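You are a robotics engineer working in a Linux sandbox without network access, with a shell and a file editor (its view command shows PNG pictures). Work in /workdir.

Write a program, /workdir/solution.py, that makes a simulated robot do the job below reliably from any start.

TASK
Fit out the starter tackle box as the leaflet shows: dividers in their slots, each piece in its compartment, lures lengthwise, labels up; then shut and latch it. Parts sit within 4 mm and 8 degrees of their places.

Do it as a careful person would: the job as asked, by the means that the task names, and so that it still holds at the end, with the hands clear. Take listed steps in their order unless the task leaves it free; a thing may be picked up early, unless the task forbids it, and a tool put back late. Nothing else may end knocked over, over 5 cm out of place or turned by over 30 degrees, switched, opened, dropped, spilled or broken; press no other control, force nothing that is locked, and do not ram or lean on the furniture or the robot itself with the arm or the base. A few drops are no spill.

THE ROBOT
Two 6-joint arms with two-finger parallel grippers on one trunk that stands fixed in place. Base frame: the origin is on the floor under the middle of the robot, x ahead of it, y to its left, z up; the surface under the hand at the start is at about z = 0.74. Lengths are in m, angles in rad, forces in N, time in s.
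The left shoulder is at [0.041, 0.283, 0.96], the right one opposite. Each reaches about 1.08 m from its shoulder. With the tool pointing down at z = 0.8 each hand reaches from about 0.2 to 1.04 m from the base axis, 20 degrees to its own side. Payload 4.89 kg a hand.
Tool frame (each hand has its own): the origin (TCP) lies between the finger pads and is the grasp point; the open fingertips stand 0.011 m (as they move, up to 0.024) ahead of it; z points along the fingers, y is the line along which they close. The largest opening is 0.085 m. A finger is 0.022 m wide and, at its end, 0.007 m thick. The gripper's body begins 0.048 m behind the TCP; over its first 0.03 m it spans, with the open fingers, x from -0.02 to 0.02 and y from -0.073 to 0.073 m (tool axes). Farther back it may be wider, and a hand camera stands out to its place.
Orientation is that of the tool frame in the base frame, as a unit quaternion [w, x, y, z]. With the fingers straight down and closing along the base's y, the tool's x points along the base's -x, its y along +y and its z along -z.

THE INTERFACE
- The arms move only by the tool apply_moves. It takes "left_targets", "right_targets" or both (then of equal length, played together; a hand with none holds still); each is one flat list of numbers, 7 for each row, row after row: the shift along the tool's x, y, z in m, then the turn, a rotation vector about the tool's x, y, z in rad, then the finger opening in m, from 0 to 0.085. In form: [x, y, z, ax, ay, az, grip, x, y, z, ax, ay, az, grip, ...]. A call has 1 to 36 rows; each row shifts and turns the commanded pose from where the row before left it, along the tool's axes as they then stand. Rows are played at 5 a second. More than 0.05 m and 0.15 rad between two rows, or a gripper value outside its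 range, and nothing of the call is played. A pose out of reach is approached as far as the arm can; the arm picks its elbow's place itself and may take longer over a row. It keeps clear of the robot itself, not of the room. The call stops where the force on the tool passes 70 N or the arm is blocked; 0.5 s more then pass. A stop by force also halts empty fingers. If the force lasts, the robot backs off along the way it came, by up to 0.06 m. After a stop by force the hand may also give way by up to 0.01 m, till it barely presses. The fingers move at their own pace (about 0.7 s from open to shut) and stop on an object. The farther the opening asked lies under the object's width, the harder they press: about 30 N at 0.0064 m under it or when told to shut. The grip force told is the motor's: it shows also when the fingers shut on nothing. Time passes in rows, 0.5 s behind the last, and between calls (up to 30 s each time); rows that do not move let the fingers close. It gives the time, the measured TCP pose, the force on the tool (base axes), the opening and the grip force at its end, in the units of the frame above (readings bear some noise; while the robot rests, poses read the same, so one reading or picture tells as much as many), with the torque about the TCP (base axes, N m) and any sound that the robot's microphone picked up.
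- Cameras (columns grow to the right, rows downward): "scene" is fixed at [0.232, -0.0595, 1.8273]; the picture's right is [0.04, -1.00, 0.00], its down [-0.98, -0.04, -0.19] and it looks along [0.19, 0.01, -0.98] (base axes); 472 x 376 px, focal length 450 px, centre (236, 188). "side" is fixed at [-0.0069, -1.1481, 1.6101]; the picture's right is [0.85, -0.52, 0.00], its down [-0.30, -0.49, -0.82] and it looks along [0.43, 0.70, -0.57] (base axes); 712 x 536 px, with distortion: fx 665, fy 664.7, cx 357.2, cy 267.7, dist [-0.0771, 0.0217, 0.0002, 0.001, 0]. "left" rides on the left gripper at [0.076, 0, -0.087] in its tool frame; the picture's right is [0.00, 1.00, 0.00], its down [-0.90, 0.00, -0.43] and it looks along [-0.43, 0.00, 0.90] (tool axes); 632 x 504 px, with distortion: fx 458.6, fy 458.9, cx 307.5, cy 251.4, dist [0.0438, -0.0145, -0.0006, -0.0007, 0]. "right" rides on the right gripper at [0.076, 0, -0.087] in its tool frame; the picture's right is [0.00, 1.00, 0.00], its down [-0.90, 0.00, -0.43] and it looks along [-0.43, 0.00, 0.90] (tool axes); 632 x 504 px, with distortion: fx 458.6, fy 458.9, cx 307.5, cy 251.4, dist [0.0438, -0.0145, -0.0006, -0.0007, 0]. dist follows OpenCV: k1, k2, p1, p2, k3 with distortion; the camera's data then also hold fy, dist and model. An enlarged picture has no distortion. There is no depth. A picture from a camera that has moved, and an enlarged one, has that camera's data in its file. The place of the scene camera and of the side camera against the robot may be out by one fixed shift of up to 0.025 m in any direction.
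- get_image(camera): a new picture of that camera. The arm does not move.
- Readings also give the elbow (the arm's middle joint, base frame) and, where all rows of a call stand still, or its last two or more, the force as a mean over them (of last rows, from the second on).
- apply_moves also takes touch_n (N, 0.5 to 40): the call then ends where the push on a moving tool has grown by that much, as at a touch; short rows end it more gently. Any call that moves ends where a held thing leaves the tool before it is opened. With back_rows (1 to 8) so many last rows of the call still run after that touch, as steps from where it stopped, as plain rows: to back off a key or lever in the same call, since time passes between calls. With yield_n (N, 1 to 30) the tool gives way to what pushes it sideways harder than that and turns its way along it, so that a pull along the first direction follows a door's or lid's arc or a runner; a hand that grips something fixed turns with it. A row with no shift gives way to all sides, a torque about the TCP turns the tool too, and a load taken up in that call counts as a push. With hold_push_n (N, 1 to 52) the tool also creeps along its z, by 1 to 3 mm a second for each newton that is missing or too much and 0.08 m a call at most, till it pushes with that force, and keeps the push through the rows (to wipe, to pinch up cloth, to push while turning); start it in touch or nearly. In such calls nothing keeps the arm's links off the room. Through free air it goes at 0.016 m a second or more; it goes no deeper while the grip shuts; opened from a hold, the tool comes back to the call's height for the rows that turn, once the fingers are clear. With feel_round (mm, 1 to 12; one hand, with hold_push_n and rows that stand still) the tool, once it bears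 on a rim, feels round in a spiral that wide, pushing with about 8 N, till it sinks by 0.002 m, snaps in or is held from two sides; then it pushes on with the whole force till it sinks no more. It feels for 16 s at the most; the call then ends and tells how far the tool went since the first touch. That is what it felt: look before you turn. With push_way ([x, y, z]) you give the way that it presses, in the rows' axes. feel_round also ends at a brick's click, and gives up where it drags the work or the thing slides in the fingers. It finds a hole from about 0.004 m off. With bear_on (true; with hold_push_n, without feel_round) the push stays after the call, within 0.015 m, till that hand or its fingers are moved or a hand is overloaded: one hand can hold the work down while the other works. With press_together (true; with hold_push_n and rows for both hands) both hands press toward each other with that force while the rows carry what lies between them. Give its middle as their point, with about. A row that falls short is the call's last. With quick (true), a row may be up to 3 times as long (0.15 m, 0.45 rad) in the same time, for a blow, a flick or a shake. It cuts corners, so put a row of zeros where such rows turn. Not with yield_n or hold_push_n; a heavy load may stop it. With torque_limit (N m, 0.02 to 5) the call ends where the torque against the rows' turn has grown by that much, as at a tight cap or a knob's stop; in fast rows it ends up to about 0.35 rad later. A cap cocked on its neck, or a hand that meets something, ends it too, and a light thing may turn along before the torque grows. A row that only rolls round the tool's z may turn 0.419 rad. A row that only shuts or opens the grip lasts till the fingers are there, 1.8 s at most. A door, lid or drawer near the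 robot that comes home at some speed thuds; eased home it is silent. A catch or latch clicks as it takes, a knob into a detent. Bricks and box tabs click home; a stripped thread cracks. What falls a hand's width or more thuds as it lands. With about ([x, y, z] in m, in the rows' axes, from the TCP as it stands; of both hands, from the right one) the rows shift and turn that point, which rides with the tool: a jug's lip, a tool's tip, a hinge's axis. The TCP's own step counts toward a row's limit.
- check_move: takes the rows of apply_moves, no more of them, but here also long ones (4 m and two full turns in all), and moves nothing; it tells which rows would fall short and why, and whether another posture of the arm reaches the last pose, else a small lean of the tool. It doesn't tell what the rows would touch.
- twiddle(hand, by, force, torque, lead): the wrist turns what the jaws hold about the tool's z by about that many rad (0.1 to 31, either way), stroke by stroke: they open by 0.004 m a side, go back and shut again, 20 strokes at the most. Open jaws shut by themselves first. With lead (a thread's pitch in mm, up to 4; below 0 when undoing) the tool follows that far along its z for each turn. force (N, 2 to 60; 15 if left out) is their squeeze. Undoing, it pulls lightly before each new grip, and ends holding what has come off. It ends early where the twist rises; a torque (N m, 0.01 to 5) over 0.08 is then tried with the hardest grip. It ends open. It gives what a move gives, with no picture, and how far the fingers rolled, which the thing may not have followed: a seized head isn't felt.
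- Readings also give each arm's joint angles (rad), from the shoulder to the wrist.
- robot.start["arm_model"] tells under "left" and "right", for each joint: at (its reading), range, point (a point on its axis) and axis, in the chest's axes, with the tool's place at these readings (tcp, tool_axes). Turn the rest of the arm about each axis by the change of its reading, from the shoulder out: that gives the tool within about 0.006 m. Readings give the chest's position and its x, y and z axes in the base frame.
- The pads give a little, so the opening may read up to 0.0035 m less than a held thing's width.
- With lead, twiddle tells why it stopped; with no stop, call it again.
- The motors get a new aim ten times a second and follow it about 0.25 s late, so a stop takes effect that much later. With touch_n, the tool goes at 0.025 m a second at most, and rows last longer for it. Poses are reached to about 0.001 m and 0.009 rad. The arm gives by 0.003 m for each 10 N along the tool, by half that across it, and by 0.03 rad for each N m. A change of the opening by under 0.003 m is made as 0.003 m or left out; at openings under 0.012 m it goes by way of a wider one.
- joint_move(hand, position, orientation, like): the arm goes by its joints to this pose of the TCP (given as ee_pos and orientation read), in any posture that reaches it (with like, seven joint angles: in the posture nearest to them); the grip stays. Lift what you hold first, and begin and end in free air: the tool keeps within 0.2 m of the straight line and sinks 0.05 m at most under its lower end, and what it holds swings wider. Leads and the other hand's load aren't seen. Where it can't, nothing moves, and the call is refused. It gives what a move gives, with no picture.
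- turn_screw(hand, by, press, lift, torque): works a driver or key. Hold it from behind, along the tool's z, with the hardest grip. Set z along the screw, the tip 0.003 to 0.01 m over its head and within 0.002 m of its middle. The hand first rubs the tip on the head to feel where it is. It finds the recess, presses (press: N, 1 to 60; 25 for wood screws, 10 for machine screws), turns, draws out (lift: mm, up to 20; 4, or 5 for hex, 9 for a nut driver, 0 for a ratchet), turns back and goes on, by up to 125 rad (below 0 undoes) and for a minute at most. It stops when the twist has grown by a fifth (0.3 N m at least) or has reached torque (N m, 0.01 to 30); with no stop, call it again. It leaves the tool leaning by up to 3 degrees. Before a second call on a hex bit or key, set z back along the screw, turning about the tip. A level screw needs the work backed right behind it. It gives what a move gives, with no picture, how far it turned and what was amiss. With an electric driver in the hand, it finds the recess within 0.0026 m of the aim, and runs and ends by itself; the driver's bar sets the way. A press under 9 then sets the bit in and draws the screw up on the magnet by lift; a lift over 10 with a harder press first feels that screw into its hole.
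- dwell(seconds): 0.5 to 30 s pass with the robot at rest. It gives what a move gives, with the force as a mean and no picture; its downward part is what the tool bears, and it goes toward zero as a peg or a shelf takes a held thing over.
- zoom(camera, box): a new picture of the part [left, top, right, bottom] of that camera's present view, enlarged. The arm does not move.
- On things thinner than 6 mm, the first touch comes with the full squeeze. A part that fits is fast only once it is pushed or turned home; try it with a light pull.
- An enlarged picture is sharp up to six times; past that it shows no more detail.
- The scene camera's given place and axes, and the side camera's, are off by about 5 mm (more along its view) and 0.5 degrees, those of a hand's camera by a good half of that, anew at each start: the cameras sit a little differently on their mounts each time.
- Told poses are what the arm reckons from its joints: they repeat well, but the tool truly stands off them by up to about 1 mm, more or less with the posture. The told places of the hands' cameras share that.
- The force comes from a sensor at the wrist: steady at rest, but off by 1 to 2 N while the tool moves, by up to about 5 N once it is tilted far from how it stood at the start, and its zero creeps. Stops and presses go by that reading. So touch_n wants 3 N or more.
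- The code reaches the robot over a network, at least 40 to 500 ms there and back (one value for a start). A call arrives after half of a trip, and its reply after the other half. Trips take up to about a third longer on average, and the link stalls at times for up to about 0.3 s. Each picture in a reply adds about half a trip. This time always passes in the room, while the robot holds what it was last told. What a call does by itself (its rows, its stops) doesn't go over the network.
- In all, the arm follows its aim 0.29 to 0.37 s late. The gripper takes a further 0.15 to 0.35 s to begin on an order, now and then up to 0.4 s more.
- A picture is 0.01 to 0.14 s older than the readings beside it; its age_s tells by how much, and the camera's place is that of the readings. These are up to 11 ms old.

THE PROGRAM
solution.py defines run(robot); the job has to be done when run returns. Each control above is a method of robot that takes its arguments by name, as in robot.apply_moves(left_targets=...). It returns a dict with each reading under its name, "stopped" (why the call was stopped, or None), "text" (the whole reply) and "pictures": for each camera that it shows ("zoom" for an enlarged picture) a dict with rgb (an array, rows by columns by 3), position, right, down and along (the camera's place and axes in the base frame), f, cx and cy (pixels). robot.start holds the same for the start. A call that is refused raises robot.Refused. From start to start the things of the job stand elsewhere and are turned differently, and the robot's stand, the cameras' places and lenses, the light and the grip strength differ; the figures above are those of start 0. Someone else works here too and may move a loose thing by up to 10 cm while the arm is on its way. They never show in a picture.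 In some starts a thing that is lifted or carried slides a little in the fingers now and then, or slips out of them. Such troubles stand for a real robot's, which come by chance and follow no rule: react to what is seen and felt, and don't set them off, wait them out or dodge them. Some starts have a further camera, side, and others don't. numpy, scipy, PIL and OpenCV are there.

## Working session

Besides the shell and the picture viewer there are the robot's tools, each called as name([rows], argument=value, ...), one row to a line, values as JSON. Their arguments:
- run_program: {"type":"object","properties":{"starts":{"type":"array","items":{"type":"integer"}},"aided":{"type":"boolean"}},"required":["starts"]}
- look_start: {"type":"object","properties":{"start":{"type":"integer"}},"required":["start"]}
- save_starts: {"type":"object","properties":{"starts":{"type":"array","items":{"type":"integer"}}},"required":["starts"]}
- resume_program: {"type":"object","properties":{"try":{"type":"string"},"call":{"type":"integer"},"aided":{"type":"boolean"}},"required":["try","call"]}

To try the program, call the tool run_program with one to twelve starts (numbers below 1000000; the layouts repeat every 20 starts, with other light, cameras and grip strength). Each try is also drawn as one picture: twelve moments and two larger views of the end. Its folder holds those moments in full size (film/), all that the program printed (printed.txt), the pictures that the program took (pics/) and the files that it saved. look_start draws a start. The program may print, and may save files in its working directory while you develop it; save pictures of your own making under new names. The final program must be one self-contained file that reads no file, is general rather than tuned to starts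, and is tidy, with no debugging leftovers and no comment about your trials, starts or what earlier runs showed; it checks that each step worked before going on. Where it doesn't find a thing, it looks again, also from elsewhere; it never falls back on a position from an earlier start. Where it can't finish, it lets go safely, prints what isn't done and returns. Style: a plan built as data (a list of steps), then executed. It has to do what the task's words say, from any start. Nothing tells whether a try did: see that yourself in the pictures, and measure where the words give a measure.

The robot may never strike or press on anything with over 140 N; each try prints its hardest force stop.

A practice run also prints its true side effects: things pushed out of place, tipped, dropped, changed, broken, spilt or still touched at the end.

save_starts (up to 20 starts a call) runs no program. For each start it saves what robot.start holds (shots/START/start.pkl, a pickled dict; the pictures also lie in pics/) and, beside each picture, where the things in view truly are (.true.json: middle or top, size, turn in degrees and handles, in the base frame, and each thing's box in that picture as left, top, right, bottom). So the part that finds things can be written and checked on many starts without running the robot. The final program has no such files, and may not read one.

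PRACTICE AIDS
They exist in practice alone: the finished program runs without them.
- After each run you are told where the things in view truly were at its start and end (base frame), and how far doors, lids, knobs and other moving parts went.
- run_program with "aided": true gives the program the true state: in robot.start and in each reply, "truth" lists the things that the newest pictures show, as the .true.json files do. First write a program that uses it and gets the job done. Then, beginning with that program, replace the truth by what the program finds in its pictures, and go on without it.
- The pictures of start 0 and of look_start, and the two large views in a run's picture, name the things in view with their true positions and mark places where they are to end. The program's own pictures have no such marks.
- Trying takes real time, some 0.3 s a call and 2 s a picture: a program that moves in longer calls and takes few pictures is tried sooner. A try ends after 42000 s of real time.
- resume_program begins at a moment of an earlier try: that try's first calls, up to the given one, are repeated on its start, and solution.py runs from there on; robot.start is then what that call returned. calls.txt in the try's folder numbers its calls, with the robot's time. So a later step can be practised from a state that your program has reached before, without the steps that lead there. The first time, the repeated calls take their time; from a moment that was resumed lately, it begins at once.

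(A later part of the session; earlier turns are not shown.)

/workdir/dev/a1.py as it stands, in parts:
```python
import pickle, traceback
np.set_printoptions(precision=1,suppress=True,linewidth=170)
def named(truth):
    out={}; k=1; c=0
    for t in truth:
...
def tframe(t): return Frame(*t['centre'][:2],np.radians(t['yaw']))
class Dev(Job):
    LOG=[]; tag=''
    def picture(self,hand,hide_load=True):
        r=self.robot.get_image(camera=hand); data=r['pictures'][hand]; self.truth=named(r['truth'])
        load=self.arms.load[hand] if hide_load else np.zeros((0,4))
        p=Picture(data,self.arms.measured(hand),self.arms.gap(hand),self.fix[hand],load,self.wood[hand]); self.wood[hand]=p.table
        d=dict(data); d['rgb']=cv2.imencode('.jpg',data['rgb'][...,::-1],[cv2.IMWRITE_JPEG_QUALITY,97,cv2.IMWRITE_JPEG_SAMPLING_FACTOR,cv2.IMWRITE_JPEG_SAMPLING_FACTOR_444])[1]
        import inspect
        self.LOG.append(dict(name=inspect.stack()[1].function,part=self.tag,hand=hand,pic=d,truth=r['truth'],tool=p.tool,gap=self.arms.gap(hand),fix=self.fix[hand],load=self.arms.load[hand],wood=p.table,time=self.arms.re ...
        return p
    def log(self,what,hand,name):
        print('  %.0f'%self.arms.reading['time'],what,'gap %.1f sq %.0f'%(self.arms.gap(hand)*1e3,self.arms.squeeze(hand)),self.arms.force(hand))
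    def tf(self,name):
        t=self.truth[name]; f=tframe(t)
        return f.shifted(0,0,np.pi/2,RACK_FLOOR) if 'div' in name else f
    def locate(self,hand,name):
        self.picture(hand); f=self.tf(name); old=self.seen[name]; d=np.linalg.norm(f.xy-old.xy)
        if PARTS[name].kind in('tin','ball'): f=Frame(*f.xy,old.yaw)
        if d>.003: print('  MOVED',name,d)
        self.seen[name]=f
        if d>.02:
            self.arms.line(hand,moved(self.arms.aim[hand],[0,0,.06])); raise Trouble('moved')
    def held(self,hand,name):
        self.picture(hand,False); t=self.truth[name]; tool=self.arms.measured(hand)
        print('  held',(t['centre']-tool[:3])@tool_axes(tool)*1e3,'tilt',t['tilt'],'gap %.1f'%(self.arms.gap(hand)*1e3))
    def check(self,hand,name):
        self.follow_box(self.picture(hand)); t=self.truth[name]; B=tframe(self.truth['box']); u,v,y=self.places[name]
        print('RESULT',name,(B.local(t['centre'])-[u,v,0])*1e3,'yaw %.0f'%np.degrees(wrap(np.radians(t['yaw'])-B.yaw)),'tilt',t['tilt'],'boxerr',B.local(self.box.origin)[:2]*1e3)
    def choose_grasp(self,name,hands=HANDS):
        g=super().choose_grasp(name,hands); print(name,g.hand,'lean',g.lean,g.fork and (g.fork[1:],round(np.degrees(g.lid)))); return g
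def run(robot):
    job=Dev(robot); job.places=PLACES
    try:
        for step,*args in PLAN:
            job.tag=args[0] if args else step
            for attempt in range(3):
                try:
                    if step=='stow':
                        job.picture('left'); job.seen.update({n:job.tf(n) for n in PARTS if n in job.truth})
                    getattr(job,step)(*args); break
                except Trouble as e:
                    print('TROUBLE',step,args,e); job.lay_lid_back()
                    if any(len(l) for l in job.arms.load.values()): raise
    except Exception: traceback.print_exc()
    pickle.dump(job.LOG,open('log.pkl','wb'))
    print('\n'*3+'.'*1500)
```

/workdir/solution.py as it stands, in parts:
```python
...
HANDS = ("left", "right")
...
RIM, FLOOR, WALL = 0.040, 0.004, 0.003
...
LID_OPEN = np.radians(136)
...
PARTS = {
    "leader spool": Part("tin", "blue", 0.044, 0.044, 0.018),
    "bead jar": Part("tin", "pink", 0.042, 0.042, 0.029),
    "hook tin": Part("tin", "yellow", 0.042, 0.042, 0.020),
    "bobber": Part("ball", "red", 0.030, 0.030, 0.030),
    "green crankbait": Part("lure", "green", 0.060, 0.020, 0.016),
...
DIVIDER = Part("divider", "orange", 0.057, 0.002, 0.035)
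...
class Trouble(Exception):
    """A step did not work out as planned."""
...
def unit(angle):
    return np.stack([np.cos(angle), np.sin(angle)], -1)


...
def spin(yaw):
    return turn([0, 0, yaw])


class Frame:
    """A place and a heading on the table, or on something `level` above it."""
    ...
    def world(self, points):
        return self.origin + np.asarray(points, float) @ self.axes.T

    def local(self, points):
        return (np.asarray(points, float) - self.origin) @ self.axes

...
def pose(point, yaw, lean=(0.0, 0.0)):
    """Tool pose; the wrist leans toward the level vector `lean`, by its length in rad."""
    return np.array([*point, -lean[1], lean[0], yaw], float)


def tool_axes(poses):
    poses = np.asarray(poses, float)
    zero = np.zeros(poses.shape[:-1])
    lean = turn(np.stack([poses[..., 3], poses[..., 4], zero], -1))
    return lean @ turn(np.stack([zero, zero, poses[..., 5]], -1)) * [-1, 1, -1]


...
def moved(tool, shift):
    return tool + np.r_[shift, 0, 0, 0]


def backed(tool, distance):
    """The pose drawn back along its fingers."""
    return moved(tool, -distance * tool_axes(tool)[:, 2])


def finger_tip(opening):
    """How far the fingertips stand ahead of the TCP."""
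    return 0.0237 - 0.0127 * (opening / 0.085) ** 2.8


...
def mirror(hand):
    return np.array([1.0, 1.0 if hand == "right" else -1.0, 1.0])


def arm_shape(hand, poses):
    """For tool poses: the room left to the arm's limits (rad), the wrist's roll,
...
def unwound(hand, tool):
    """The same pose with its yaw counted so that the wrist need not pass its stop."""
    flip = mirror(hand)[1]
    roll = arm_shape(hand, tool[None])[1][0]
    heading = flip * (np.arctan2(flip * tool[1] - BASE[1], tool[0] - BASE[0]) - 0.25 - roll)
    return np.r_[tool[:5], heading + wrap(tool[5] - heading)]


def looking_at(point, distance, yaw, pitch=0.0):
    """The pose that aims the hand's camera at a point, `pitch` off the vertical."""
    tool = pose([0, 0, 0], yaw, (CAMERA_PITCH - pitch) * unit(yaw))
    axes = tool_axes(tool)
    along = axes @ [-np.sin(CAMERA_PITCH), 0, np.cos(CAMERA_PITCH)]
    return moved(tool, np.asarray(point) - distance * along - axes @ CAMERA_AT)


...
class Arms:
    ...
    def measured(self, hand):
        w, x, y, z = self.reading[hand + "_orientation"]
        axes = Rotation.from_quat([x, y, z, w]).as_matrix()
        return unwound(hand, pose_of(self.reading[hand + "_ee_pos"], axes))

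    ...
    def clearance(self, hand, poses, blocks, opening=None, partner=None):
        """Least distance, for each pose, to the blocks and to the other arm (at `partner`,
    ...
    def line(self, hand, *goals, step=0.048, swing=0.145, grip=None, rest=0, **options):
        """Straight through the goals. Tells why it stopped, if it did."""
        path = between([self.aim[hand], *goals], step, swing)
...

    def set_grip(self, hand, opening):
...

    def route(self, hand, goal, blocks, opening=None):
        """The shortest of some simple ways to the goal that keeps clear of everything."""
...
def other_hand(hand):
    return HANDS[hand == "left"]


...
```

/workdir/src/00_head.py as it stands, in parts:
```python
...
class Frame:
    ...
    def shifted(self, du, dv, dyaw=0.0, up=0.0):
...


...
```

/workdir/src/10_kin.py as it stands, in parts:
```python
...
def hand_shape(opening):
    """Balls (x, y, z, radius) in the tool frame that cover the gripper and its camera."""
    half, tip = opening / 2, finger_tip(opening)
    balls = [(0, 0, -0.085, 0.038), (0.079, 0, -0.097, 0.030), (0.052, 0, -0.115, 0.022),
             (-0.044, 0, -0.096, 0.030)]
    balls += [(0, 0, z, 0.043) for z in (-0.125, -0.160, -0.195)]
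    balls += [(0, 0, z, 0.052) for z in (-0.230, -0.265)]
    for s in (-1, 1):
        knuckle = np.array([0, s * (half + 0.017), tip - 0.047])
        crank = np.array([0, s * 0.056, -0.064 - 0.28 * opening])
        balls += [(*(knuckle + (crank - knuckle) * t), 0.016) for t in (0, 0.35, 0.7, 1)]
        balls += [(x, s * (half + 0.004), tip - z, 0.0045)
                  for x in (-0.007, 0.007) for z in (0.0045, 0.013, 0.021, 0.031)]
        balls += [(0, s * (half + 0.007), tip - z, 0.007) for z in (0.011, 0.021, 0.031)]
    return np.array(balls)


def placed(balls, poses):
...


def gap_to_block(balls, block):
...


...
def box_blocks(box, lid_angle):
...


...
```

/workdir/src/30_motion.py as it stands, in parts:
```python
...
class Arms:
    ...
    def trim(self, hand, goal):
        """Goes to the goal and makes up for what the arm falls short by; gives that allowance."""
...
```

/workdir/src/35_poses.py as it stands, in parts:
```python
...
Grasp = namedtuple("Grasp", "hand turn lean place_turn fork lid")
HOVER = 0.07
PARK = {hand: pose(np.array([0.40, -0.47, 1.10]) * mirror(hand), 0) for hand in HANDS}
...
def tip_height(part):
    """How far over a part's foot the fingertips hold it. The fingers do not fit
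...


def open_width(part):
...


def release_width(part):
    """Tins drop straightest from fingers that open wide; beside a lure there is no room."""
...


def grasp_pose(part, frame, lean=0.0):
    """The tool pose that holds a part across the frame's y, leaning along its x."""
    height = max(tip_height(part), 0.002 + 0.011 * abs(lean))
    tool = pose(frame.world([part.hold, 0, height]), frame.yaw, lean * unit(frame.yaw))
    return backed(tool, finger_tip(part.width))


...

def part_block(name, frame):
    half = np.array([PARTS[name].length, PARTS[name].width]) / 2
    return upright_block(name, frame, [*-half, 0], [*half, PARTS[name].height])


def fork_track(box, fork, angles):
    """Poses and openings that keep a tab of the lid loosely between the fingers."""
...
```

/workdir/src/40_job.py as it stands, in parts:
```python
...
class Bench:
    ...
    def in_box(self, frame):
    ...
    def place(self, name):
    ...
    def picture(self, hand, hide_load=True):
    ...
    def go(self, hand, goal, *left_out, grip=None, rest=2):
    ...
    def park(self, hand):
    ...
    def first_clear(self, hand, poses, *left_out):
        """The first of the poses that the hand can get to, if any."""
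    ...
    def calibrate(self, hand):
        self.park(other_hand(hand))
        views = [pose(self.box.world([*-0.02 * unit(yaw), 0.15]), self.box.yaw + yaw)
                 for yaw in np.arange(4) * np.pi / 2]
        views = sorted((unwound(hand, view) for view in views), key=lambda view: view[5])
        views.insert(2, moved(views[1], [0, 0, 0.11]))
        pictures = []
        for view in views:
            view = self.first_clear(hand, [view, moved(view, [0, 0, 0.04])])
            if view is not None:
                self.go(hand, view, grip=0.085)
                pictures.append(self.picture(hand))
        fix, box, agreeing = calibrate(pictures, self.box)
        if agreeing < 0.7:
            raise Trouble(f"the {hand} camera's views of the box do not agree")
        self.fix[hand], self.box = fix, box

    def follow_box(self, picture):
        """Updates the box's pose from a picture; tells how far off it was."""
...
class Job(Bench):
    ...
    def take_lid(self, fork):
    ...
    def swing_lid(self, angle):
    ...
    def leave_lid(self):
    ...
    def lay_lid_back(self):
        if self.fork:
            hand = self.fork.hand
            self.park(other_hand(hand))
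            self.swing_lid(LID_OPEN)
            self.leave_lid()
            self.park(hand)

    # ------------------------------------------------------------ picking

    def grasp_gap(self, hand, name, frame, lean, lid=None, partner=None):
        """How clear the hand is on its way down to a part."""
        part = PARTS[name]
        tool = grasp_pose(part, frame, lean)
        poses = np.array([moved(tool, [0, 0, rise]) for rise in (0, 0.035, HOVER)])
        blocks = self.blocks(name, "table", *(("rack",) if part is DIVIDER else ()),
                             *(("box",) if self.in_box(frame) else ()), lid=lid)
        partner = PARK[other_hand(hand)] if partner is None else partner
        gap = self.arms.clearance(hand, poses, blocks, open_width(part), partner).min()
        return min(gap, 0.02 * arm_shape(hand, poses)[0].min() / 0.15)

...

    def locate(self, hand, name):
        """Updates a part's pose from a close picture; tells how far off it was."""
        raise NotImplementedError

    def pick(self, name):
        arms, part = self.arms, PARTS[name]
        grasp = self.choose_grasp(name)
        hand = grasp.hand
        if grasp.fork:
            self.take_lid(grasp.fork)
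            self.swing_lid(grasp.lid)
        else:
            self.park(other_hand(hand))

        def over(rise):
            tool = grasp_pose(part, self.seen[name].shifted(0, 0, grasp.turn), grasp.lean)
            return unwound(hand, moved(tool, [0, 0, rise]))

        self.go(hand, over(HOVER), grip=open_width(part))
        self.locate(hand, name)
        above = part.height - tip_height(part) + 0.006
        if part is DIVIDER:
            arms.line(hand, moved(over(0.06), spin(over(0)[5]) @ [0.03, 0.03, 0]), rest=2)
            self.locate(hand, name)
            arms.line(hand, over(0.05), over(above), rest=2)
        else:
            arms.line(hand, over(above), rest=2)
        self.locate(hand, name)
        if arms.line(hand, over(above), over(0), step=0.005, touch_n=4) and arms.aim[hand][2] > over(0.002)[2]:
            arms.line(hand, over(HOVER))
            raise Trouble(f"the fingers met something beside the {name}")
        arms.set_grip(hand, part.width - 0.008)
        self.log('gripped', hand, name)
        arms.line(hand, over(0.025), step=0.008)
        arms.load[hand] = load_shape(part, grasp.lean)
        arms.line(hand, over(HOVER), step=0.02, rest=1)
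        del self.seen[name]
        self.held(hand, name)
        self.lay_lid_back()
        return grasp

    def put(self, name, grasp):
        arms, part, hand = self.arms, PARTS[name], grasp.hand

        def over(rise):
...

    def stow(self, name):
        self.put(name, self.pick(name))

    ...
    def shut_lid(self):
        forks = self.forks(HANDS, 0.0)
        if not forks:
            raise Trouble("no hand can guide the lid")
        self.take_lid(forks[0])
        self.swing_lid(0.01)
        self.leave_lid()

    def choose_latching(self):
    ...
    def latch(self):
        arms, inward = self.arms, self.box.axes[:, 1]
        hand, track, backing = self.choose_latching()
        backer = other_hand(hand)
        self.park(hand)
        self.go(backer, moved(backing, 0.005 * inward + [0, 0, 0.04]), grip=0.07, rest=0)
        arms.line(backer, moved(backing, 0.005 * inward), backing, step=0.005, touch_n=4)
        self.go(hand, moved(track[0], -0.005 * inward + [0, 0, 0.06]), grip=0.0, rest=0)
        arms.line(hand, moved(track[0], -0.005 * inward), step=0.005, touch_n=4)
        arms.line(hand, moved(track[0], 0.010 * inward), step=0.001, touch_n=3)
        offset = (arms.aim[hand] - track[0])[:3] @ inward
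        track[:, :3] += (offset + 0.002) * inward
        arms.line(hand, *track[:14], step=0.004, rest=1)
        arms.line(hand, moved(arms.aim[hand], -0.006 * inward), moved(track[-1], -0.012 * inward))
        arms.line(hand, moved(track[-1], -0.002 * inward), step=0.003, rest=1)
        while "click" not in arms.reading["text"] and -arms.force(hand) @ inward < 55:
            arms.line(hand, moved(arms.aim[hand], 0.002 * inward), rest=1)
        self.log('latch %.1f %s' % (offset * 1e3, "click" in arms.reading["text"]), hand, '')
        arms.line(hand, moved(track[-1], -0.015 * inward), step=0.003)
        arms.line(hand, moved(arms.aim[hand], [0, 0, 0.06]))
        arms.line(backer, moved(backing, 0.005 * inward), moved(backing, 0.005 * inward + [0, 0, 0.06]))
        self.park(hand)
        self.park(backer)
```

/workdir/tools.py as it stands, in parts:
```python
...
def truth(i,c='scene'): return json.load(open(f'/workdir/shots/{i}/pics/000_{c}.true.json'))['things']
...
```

```bash
cd /workdir && python - <<'E'
def sub(f,a,b,n=1):
    s=open(f).read(); assert a in s,(f,a); open(f,'w').write(s.replace(a,b) if n==0 else s.replace(a,b,n))
def span(f,a,b,new):
    s=open(f).read(); i=s.index(a); j=s.index(b,i); open(f,'w').write(s[:i]+new+s[j:])
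f='src/35_poses.py'
span(f,'def grasp_pose','def part_block','''def grasp_pose(part, frame, turn_by, lean):
    """The tool pose that holds a part, turned against it by `turn_by` and leaning along its x."""
    height, yaw = max(tip_height(part), 0.002 + 0.011 * abs(lean)), frame.yaw + turn_by
    return backed(pose(frame.world([part.hold, 0, height]), yaw, lean * unit(yaw)), finger_tip(part.width))


def drop_height(part, lean):
    """How far over the box's floor the fingers have to let a part go."""
    return RIM + 0.0015 + 0.011 * abs(lean) - FLOOR - tip_height(part) if part.kind == "tin" else 0.0


def load_shape(part, turn_by, lean):
    """Balls in the tool frame that cover a held part."""
    radius = part.height / 2 if part.kind != "tin" else 0.012
    reach = np.maximum(np.array([part.length, part.width]) / 2 - 0.7 * radius, 0)
    points = np.array([[x, y, part.height / 2] for x in np.linspace(-1, 1, 7) * reach[0]
                       for y in np.unique(np.linspace(-1, 1, 3) * reach[1])])
    frame = Frame(0, 0, 0)
    tool = grasp_pose(part, frame, turn_by, lean)
    return np.c_[(frame.world(points) - tool[:3]) @ tool_axes(tool), np.full(len(points), radius)]


''')
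f='src/40_job.py'
span(f,'    def grasp_gap','    def locate','''    def grasp_gap(self, name, grasp, with_route=False):
        """How clear the hand is on its way down to a part."""
        part, frame, hand = PARTS[name], self.seen[name], grasp.hand
        tool = grasp_pose(part, frame, grasp.turn, grasp.lean)
        poses = np.array([moved(tool, [0, 0, rise]) for rise in (0, 0.035, HOVER)])
        partner = fork_track(self.box, grasp.fork, [grasp.lid])[0][0] if grasp.fork else PARK[other_hand(hand)]
        if with_route and not self.arms.route(hand, poses[-1], self.blocks(lid=grasp.lid), open_width(part), partner):
            return 0.0
        blocks = self.blocks(name, "table", *(("rack",) if part is DIVIDER else ()),
                             *(("box",) if self.in_box(frame) else ()), lid=grasp.lid)
        gap = self.arms.clearance(hand, poses, blocks, open_width(part), partner).min()
        return min(gap, 0.02 * arm_shape(hand, poses)[0].min() / 0.15)

    def release_gap(self, hand, name, turn_by, lean):
        part = PARTS[name]
        tool = moved(grasp_pose(part, self.place(name), turn_by, lean), [0, 0, drop_height(part, lean)])
        poses = np.array([moved(tool, [0, 0, rise]) for rise in (0, 0.05, 0.11)])
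        gap = self.arms.clearance(hand, poses, self.blocks(name, "table", "box", "latch", lid=LID_OPEN),
                                  release_width(part), PARK[other_hand(hand)]).min()
        return min(gap, 0.02 * arm_shape(hand, poses)[0].min() / 0.15)

    def choose_grasp(self, name):
        """The best way to take a part to its place; the other hand holds the lid away if it must."""
        part, frame = PARTS[name], self.seen[name]
        all_round = np.arange(12) * np.pi / 6
        turns = all_round if part.kind in ("tin", "ball") else (0, np.pi)
        place_turns = {"tin": all_round, "ball": (-np.pi / 2, np.pi / 2)}.get(part.kind, (0, np.pi))
        options = []
        for hand, lean in product(HANDS, (0, 0.2, -0.2, 0.35, -0.35)):
            ends = {turn_by: self.release_gap(hand, name, turn_by, lean) for turn_by in place_turns}
            for turn_by in turns:
                end = turn_by if part.kind == "lure" else max(ends, key=ends.get)
                if ends[end] > 0.002:
                    merit = min(ends[end], 0.02) - 0.07 * abs(lean) - 0.01 * frame.xy[1] * mirror(hand)[1]
                    options.append((merit, Grasp(hand, turn_by, lean, end, None, LID_OPEN)))
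        for angle in np.radians([None, 60, 45, 30][1:]).tolist() and (None, *np.radians([60, 45, 30])):
            grasps = options
            if angle:
                forks = {hand: self.forks([other_hand(hand)], angle)[:4] for hand in HANDS}
                grasps = [(merit, grasp._replace(fork=fork, lid=angle))
                          for merit, grasp in options for fork in forks[grasp.hand]]
            rated = [(self.grasp_gap(name, grasp), merit, grasp) for merit, grasp in grasps]
            rated.sort(key=lambda entry: -min(entry[0], 0.02) - entry[1])
            for grasp in [grasp for gap, _, grasp in rated if gap > 0.004][:8]:
                if self.grasp_gap(name, grasp, with_route=True):
                    return grasp
        raise Trouble(f"no hand can take the {name} to its place")

''')
sub(f,'for angle in np.radians([None, 60, 45, 30][1:]).tolist() and (None, *np.radians([60, 45, 30])):','for angle in (None, *np.radians([60, 45, 30])):')
span(f,'    def pick(self','    def stow','''    def pick(self, name):
        arms, part = self.arms, PARTS[name]
        grasp = self.choose_grasp(name)
        hand = grasp.hand
        if grasp.fork:
            self.take_lid(grasp.fork)
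            self.swing_lid(grasp.lid)
        else:
            self.park(other_hand(hand))

        def over(rise):
            return unwound(hand, moved(grasp_pose(part, self.seen[name], grasp.turn, grasp.lean), [0, 0, rise]))

        self.go(hand, over(HOVER), grip=open_width(part))
        self.locate(hand, name)
        above = part.height - tip_height(part) + 0.006
        if part is DIVIDER:
            arms.line(hand, moved(over(0.06), spin(over(0)[5]) @ [0.03, 0.03, 0]), rest=2)
            self.locate(hand, name)
            arms.line(hand, over(0.05))
        arms.line(hand, over(above), rest=2)
        self.locate(hand, name)
        allowance = arms.trim(hand, over(above))
        self.log('allow %s' % (allowance * 1e3), hand, name)
        if arms.line(hand, over(0) + allowance, step=0.005, touch_n=4) and arms.aim[hand][2] > over(0.002)[2]:
            arms.line(hand, over(HOVER))
            raise Trouble(f"the fingers met something beside the {name}")
        arms.set_grip(hand, max(0.0, part.width - 0.008))
        self.log('gripped %s' % ((arms.measured(hand) - over(0)) * 1e3), hand, name)
        arms.line(hand, over(0.025), step=0.008)
        arms.load[hand] = load_shape(part, grasp.turn, grasp.lean)
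        arms.line(hand, over(HOVER), step=0.02, rest=1)
        del self.seen[name]
        self.held(hand, name)
        self.lay_lid_back()
        return grasp

    def put(self, name, grasp):
        arms, part, hand = self.arms, PARTS[name], grasp.hand
        drop = drop_height(part, grasp.lean)

        def over(rise, du=0.0, dv=0.0):
            tool = grasp_pose(part, self.place(name), grasp.place_turn, grasp.lean)
            return unwound(hand, moved(tool, self.box.axes @ [du, dv, rise]))

        above = RIM + 0.008 - FLOOR
        self.go(hand, over(above + 0.05))
        self.log('box %.1f' % (1e3 * self.follow_box(self.picture(hand))), hand, name)
        self.held(hand, name)
        arms.line(hand, over(above), step=0.025, rest=2)
        self.log('box %.1f' % (1e3 * self.follow_box(self.picture(hand))), hand, name)
        for du, dv in ((0, 0), (0, 1), (0, -1), (1, 0), (-1, 0), (0, 2), (0, -2)):
            allowance = arms.trim(hand, over(above, du / 1e3, dv / 1e3))
            arms.line(hand, over(drop - 0.0003, du / 1e3, dv / 1e3) + allowance, step=0.004, touch_n=5)
            short = (arms.measured(hand) - over(drop))[2]
            self.log('down %s %s %s' % ((du, dv), allowance * 1e3, self.box.axes.T @ (arms.measured(hand) - over(drop))[:3] * 1e3), hand, name)
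            if short < 0.003:
                break
        arms.set_grip(hand, release_width(part))
        arms.load[hand] = np.zeros((0, 4))
        arms.line(hand, over(above) + allowance, step=0.007)
        arms.line(hand, over(above + 0.05), rest=2, grip=0.07)
        self.seen[name] = self.place(name)
        self.check(hand, name)

''')
sub(f,'views.insert(2, moved(views[1], [0, 0, 0.11]))','views.insert(2, moved(views[1], spin(views[1][5]) @ [0, 0.05, 0.10]))')
sub(f,'''        self.swing_lid(0.01)
        self.leave_lid()
''','''        self.swing_lid(1.0)
        self.picture(forks[0].hand)
        self.swing_lid(0.4)
        self.picture(forks[0].hand)
        self.swing_lid(0.01)
        self.picture(forks[0].hand)
        self.leave_lid()
        self.picture(forks[0].hand)
        self.shut_view(forks[0].hand)
''')
sub(f,'''        self.park(hand)
        self.park(backer)
''','''        self.park(backer)
        self.shut_view(hand)
        self.park(hand)
''')
E
python - <<'E'
s=open('/workdir/dev/a1.py').read()
s=s.replace("import pickle, traceback","import pickle, traceback\nEV=open('events.txt','w')\n_print=print\ndef print(*a): _print(*a,file=EV,flush=True)")
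s=s.replace("""    def held(self,hand,name):
        self.picture(hand,False); t=self.truth[name]; tool=self.arms.measured(hand)
        print('  held',(t['centre']-tool[:3])@tool_axes(tool)*1e3,'tilt',t['tilt'],'gap %.1f'%(self.arms.gap(hand)*1e3))
""","""    def held(self,hand,name):
        self.picture(hand,False); t=self.truth[name]; tool=self.arms.measured(hand); d=(t['centre']-tool[:3])@tool_axes(tool)*1e3
        print('  held',name,d,'tilt',t['tilt'],'gap %.1f'%(self.arms.gap(hand)*1e3))
        if np.linalg.norm(d)>55:
            self.arms.load[hand]=np.zeros((0,4)); print('LOST',name,t); raise Trouble('lost')
    def shut_view(self,hand):
        yaws=self.box.yaw+np.array([1,0.5,1.5,0,2,3])*np.pi/2
        view=self.first_clear(hand,[looking_at(self.box.world([0,-.03,.04]),.24,yaw,.3) for yaw in yaws])
        if view is not None:
            self.go(hand,view); p=self.picture(hand); B=tframe(self.truth['box']); print('SHUT err',B.local(self.box.origin)[:2]*1e3); self.box=B
            print('END',{n[:4]+n[-1]:(B.local(self.truth[n]['centre'])[:2]*1e3-np.array(self.places[n][:2])*1e3).round().tolist() for n in PARTS if 'div' not in n})
""")
s=s.replace("""    def choose_grasp(self,name,hands=HANDS):
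        g=super().choose_grasp(name,hands)""","""    def choose_grasp(self,name):
        g=super().choose_grasp(name)""")
s=s.replace("""self.picture(hand); f=self.tf(name)""","""self.picture(hand); f=self.tf(name)""")
s=s.replace("""job.picture('left'); job.seen.update({n:job.tf(n) for n in PARTS if n in job.truth})""","""job.picture('left'); job.seen.update({n:job.tf(n) for n in PARTS if n in job.truth})
                        B=tframe(job.truth['box'])
                        if np.linalg.norm(B.xy-job.box.xy)>.005: print('BOX MOVED',B.xy-job.box.xy); job.box=B
                        if job.truth[args[0]]['tilt']>20: print('SKIP',job.truth[args[0]]); break""")
s=s.replace("""                    if any(len(l) for l in job.arms.load.values()): raise
    except Exception: traceback.print_exc()""","""                    if any(len(l) for l in job.arms.load.values()): raise
    except Exception: print(traceback.format_exc()); _print('CRASH')""")
s=s.replace("""    print('\\n'*3+'.'*1500)""","")
s=s.replace("""        import inspect
""","""        import inspect
        if inspect.stack()[1].function=='run': d['rgb']=None
""")
s=s.replace("""class Dev(Job):
    LOG=[]; tag=''
""","""class Dev(Job):
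    LOG=[]; tag=''
    def __init__(self,robot):
        super().__init__(robot); am=robot.apply_moves
        class R:
            def __getattr__(s,n): return getattr(robot,n)
            def apply_moves(s,**k):
                r=am(**k)
                if r['stopped'] and 'touch' not in r['stopped']: print('  STOP',r['stopped'])
                for l in r['text'].split('\\n'):
                    if 'heard' in l: print('  %.0f'%r['time'],l)
                return r
        self.arms.robot=R()
""")
open('/workdir/dev/a1.py','w').write(s)
E
sed -i 's/JPEG_QUALITY,97/JPEG_QUALITY,95/' dev/a1.py; cat src/*.py dev/a1.py > solution.py; python -c "import solution"; cat dev/t_plan.py; df -h . | tail -1; du -sh runs/015*/*
```

```text
exec(open('/workdir/dev/common.py').read())
import pickle
rooms=pickle.load(open('/workdir/dev/rooms.pkl','rb'))
class R: start=tools.start(0)
for s in rooms:
    T=named(tools.truth(s)); j=Job(R); j.places=PLACES; j.arms.aim=dict(PARK); e,l=rooms[s]
    j.table=(Frame(e+.345,0,0),np.array([.345,.6])); j.leaflet=Frame(*l); j.box=tframe(T['box'])
    for n in PARTS:
        j.seen[n]=tframe(T[n]).shifted(0,0,np.pi/2,RACK_FLOOR) if 'div' in n else tframe(T[n])
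    t=time.time(); print(s,end=': ')
    for n in PLACES:
        try:
            g=j.choose_grasp(n); print(g.hand[0]+('%+.2f'%g.lean if g.lean else '')+('F%.0f'%np.degrees(g.lid) if g.fork else ''),end=' ')
        except Trouble: print('XXX',end=' ')
        j.seen[n]=j.place(n)
    print(j.forks(HANDS,0)[0][:],end=' '); j.lid=0
    try: print(j.choose_latching()[0],end=' ')
    except Trouble: print('XXX')
    print('%.0fs'%(time.time()-t))
/dev/vda        252G  2.1G   80G   3% /
12K	runs/015_start61/calls.txt
3.0M	runs/015_start61/film
1.4M	runs/015_start61/film.png
15M	runs/015_start61/log.pkl
48M	runs/015_start61/pics
8.0K	runs/015_start61/printed.txt
64K	runs/015_start61/solution.py
```

```bash
cd /workdir && python dev/t_plan.py
```

```text
1: l l+0.20 lF60 lF60 lF60 lF60 l l l l XXX r r r r ('right', -1, 0, -0.78, 0.0) right 6s
2: l l l l l l l l r l XXX r r rF60 rF60 ('left', 1, 1, -0.78, 0.3) left 8s
3: l l l l l l l l l l XXX r r r r ('right', -1, 1, -0.78, 0.3) left 5s
4: l l l l l l l l r l XXX rF60 l r l ('right', -1, 1, -0.78, 0.3) left 6s
0: l l l l l l l l l l XXX r r rF60 r ('right', -1, 0, -0.78, 0.3) left 6s
5: l l l lF60 lF60 lF60 l-0.35 r l l XXX r r r r ('right', -1, 0, -0.78, 0.0) right 6s
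6: l l l lF60 lF60 lF60 l l+0.20 lF60 l XXX r r+0.20 r r ('left', -1, 0, -0.78, 0.3) right 8s
7: l l l+0.20 lF60 lF60 lF60 l l l l XXX r r r r ('left', -1, 0, -0.78, 0.3) right 6s
8: l l l l l l l l l l XXX l-0.20 r r r ('left', -1, 0, -0.5, -0.15) left 5s
9: l r l l l l l l l+0.20 l XXX r r r r ('right', -1, 0, -0.78, 0.3) right 5s
```

```bash
cd /workdir && python - <<'E'
def sub(f,a,b,n=1):
    s=open(f).read(); assert a in s,(f,a); open(f,'w').write(s.replace(a,b) if n==0 else s.replace(a,b,n))
sub('src/10_kin.py','''        knuckle = np.array([0, s * (half + 0.017), tip - 0.047])
        crank = np.array([0, s * 0.056, -0.064 - 0.28 * opening])
        balls += [(*(knuckle + (crank - knuckle) * t), 0.016) for t in (0, 0.35, 0.7, 1)]
''','''        knuckle = np.array([0, s * (half + 0.019), tip - 0.052, 0.013])
        crank = np.array([0, s * 0.056, -0.064 - 0.28 * opening, 0.016])
        balls += [knuckle + (crank - knuckle) * t for t in (0, 0.35, 0.7, 1)]
''')
E
cat > dev/t1.py <<'E'
exec(open('/workdir/dev/common.py').read())
box=Frame(.5,0,-1.57); part=PARTS['popper']
tool=grasp_pose(part,box.shifted(0,.061,0,FLOOR),0,0)
B=placed(hand_shape(release_width(part)),tool[None])[0]
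lid=box_blocks(box,LID_OPEN)[2]
for b in B:
    g=gap_to_block(b[None],lid)
    if g<.006: print(box.local(b[:3])*1e3,b[3],g*1e3)
E
python dev/t1.py
```

```text
[ 0.   93.9  59.11] 0.013 -5.314031964236872
[  0.   101.98  74.14] 0.01405 -1.1723055915398573
[  0.   110.07  89.16] 0.015099999999999999 2.96942078115707
[-0.   81.9  38.11] 0.007 3.7229211314698833
```

```bash
cd /workdir && python - <<'E'
def sub(f,a,b,n=1):
    s=open(f).read(); assert a in s,(f,a); open(f,'w').write(s.replace(a,b) if n==0 else s.replace(a,b,n))
sub('src/40_job.py','''        tool = moved(grasp_pose(part, self.place(name), turn_by, lean), [0, 0, drop_height(part, lean)])
        poses = np.array([moved(tool, [0, 0, rise]) for rise in (0, 0.05, 0.11)])
''','''        tool = grasp_pose(part, self.place(name), turn_by, lean)
        poses = np.array([moved(tool, [0, 0, rise]) for rise in (max(drop_height(part, lean), 0.016), 0.05, 0.11)])
''')
E
python dev/t_plan.py | cut -c1-70; cat src/*.py dev/a1.py > solution.py
```

```text
1: l l+0.20 lF60 lF60 lF60 lF60 l l l l XXX r r r r ('right', -1, 0, -
2: l l l l l l l l r l XXX r r rF60 rF60 ('left', 1, 1, -0.78, 0.3) le
3: l l l l l l l l l l XXX r r r r ('right', -1, 1, -0.78, 0.3) left 5
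4: l l l l l l l l r l XXX rF60 l r l ('right', -1, 1, -0.78, 0.3) lef
0: l l l l l l l l l l XXX r r rF60 r ('right', -1, 0, -0.78, 0.3) lef
5: l l l lF60 lF60 lF60 l-0.35 r l l XXX r r r r ('right', -1, 0, -0.7
6: l l l lF60 lF60 lF60 l l+0.20 lF60 l XXX r l r r ('left', -1, 0, -0
7: l l l+0.20 lF60 lF60 lF60 l l l l XXX r r r r ('left', -1, 0, -0.78
8: l l l l l l l l l l XXX l-0.20 r r r ('left', -1, 0, -0.5, -0.15) l
9: l l l l l l l l l+0.20 l XXX r r r r ('right', -1, 0, -0.78, 0.3) r
```

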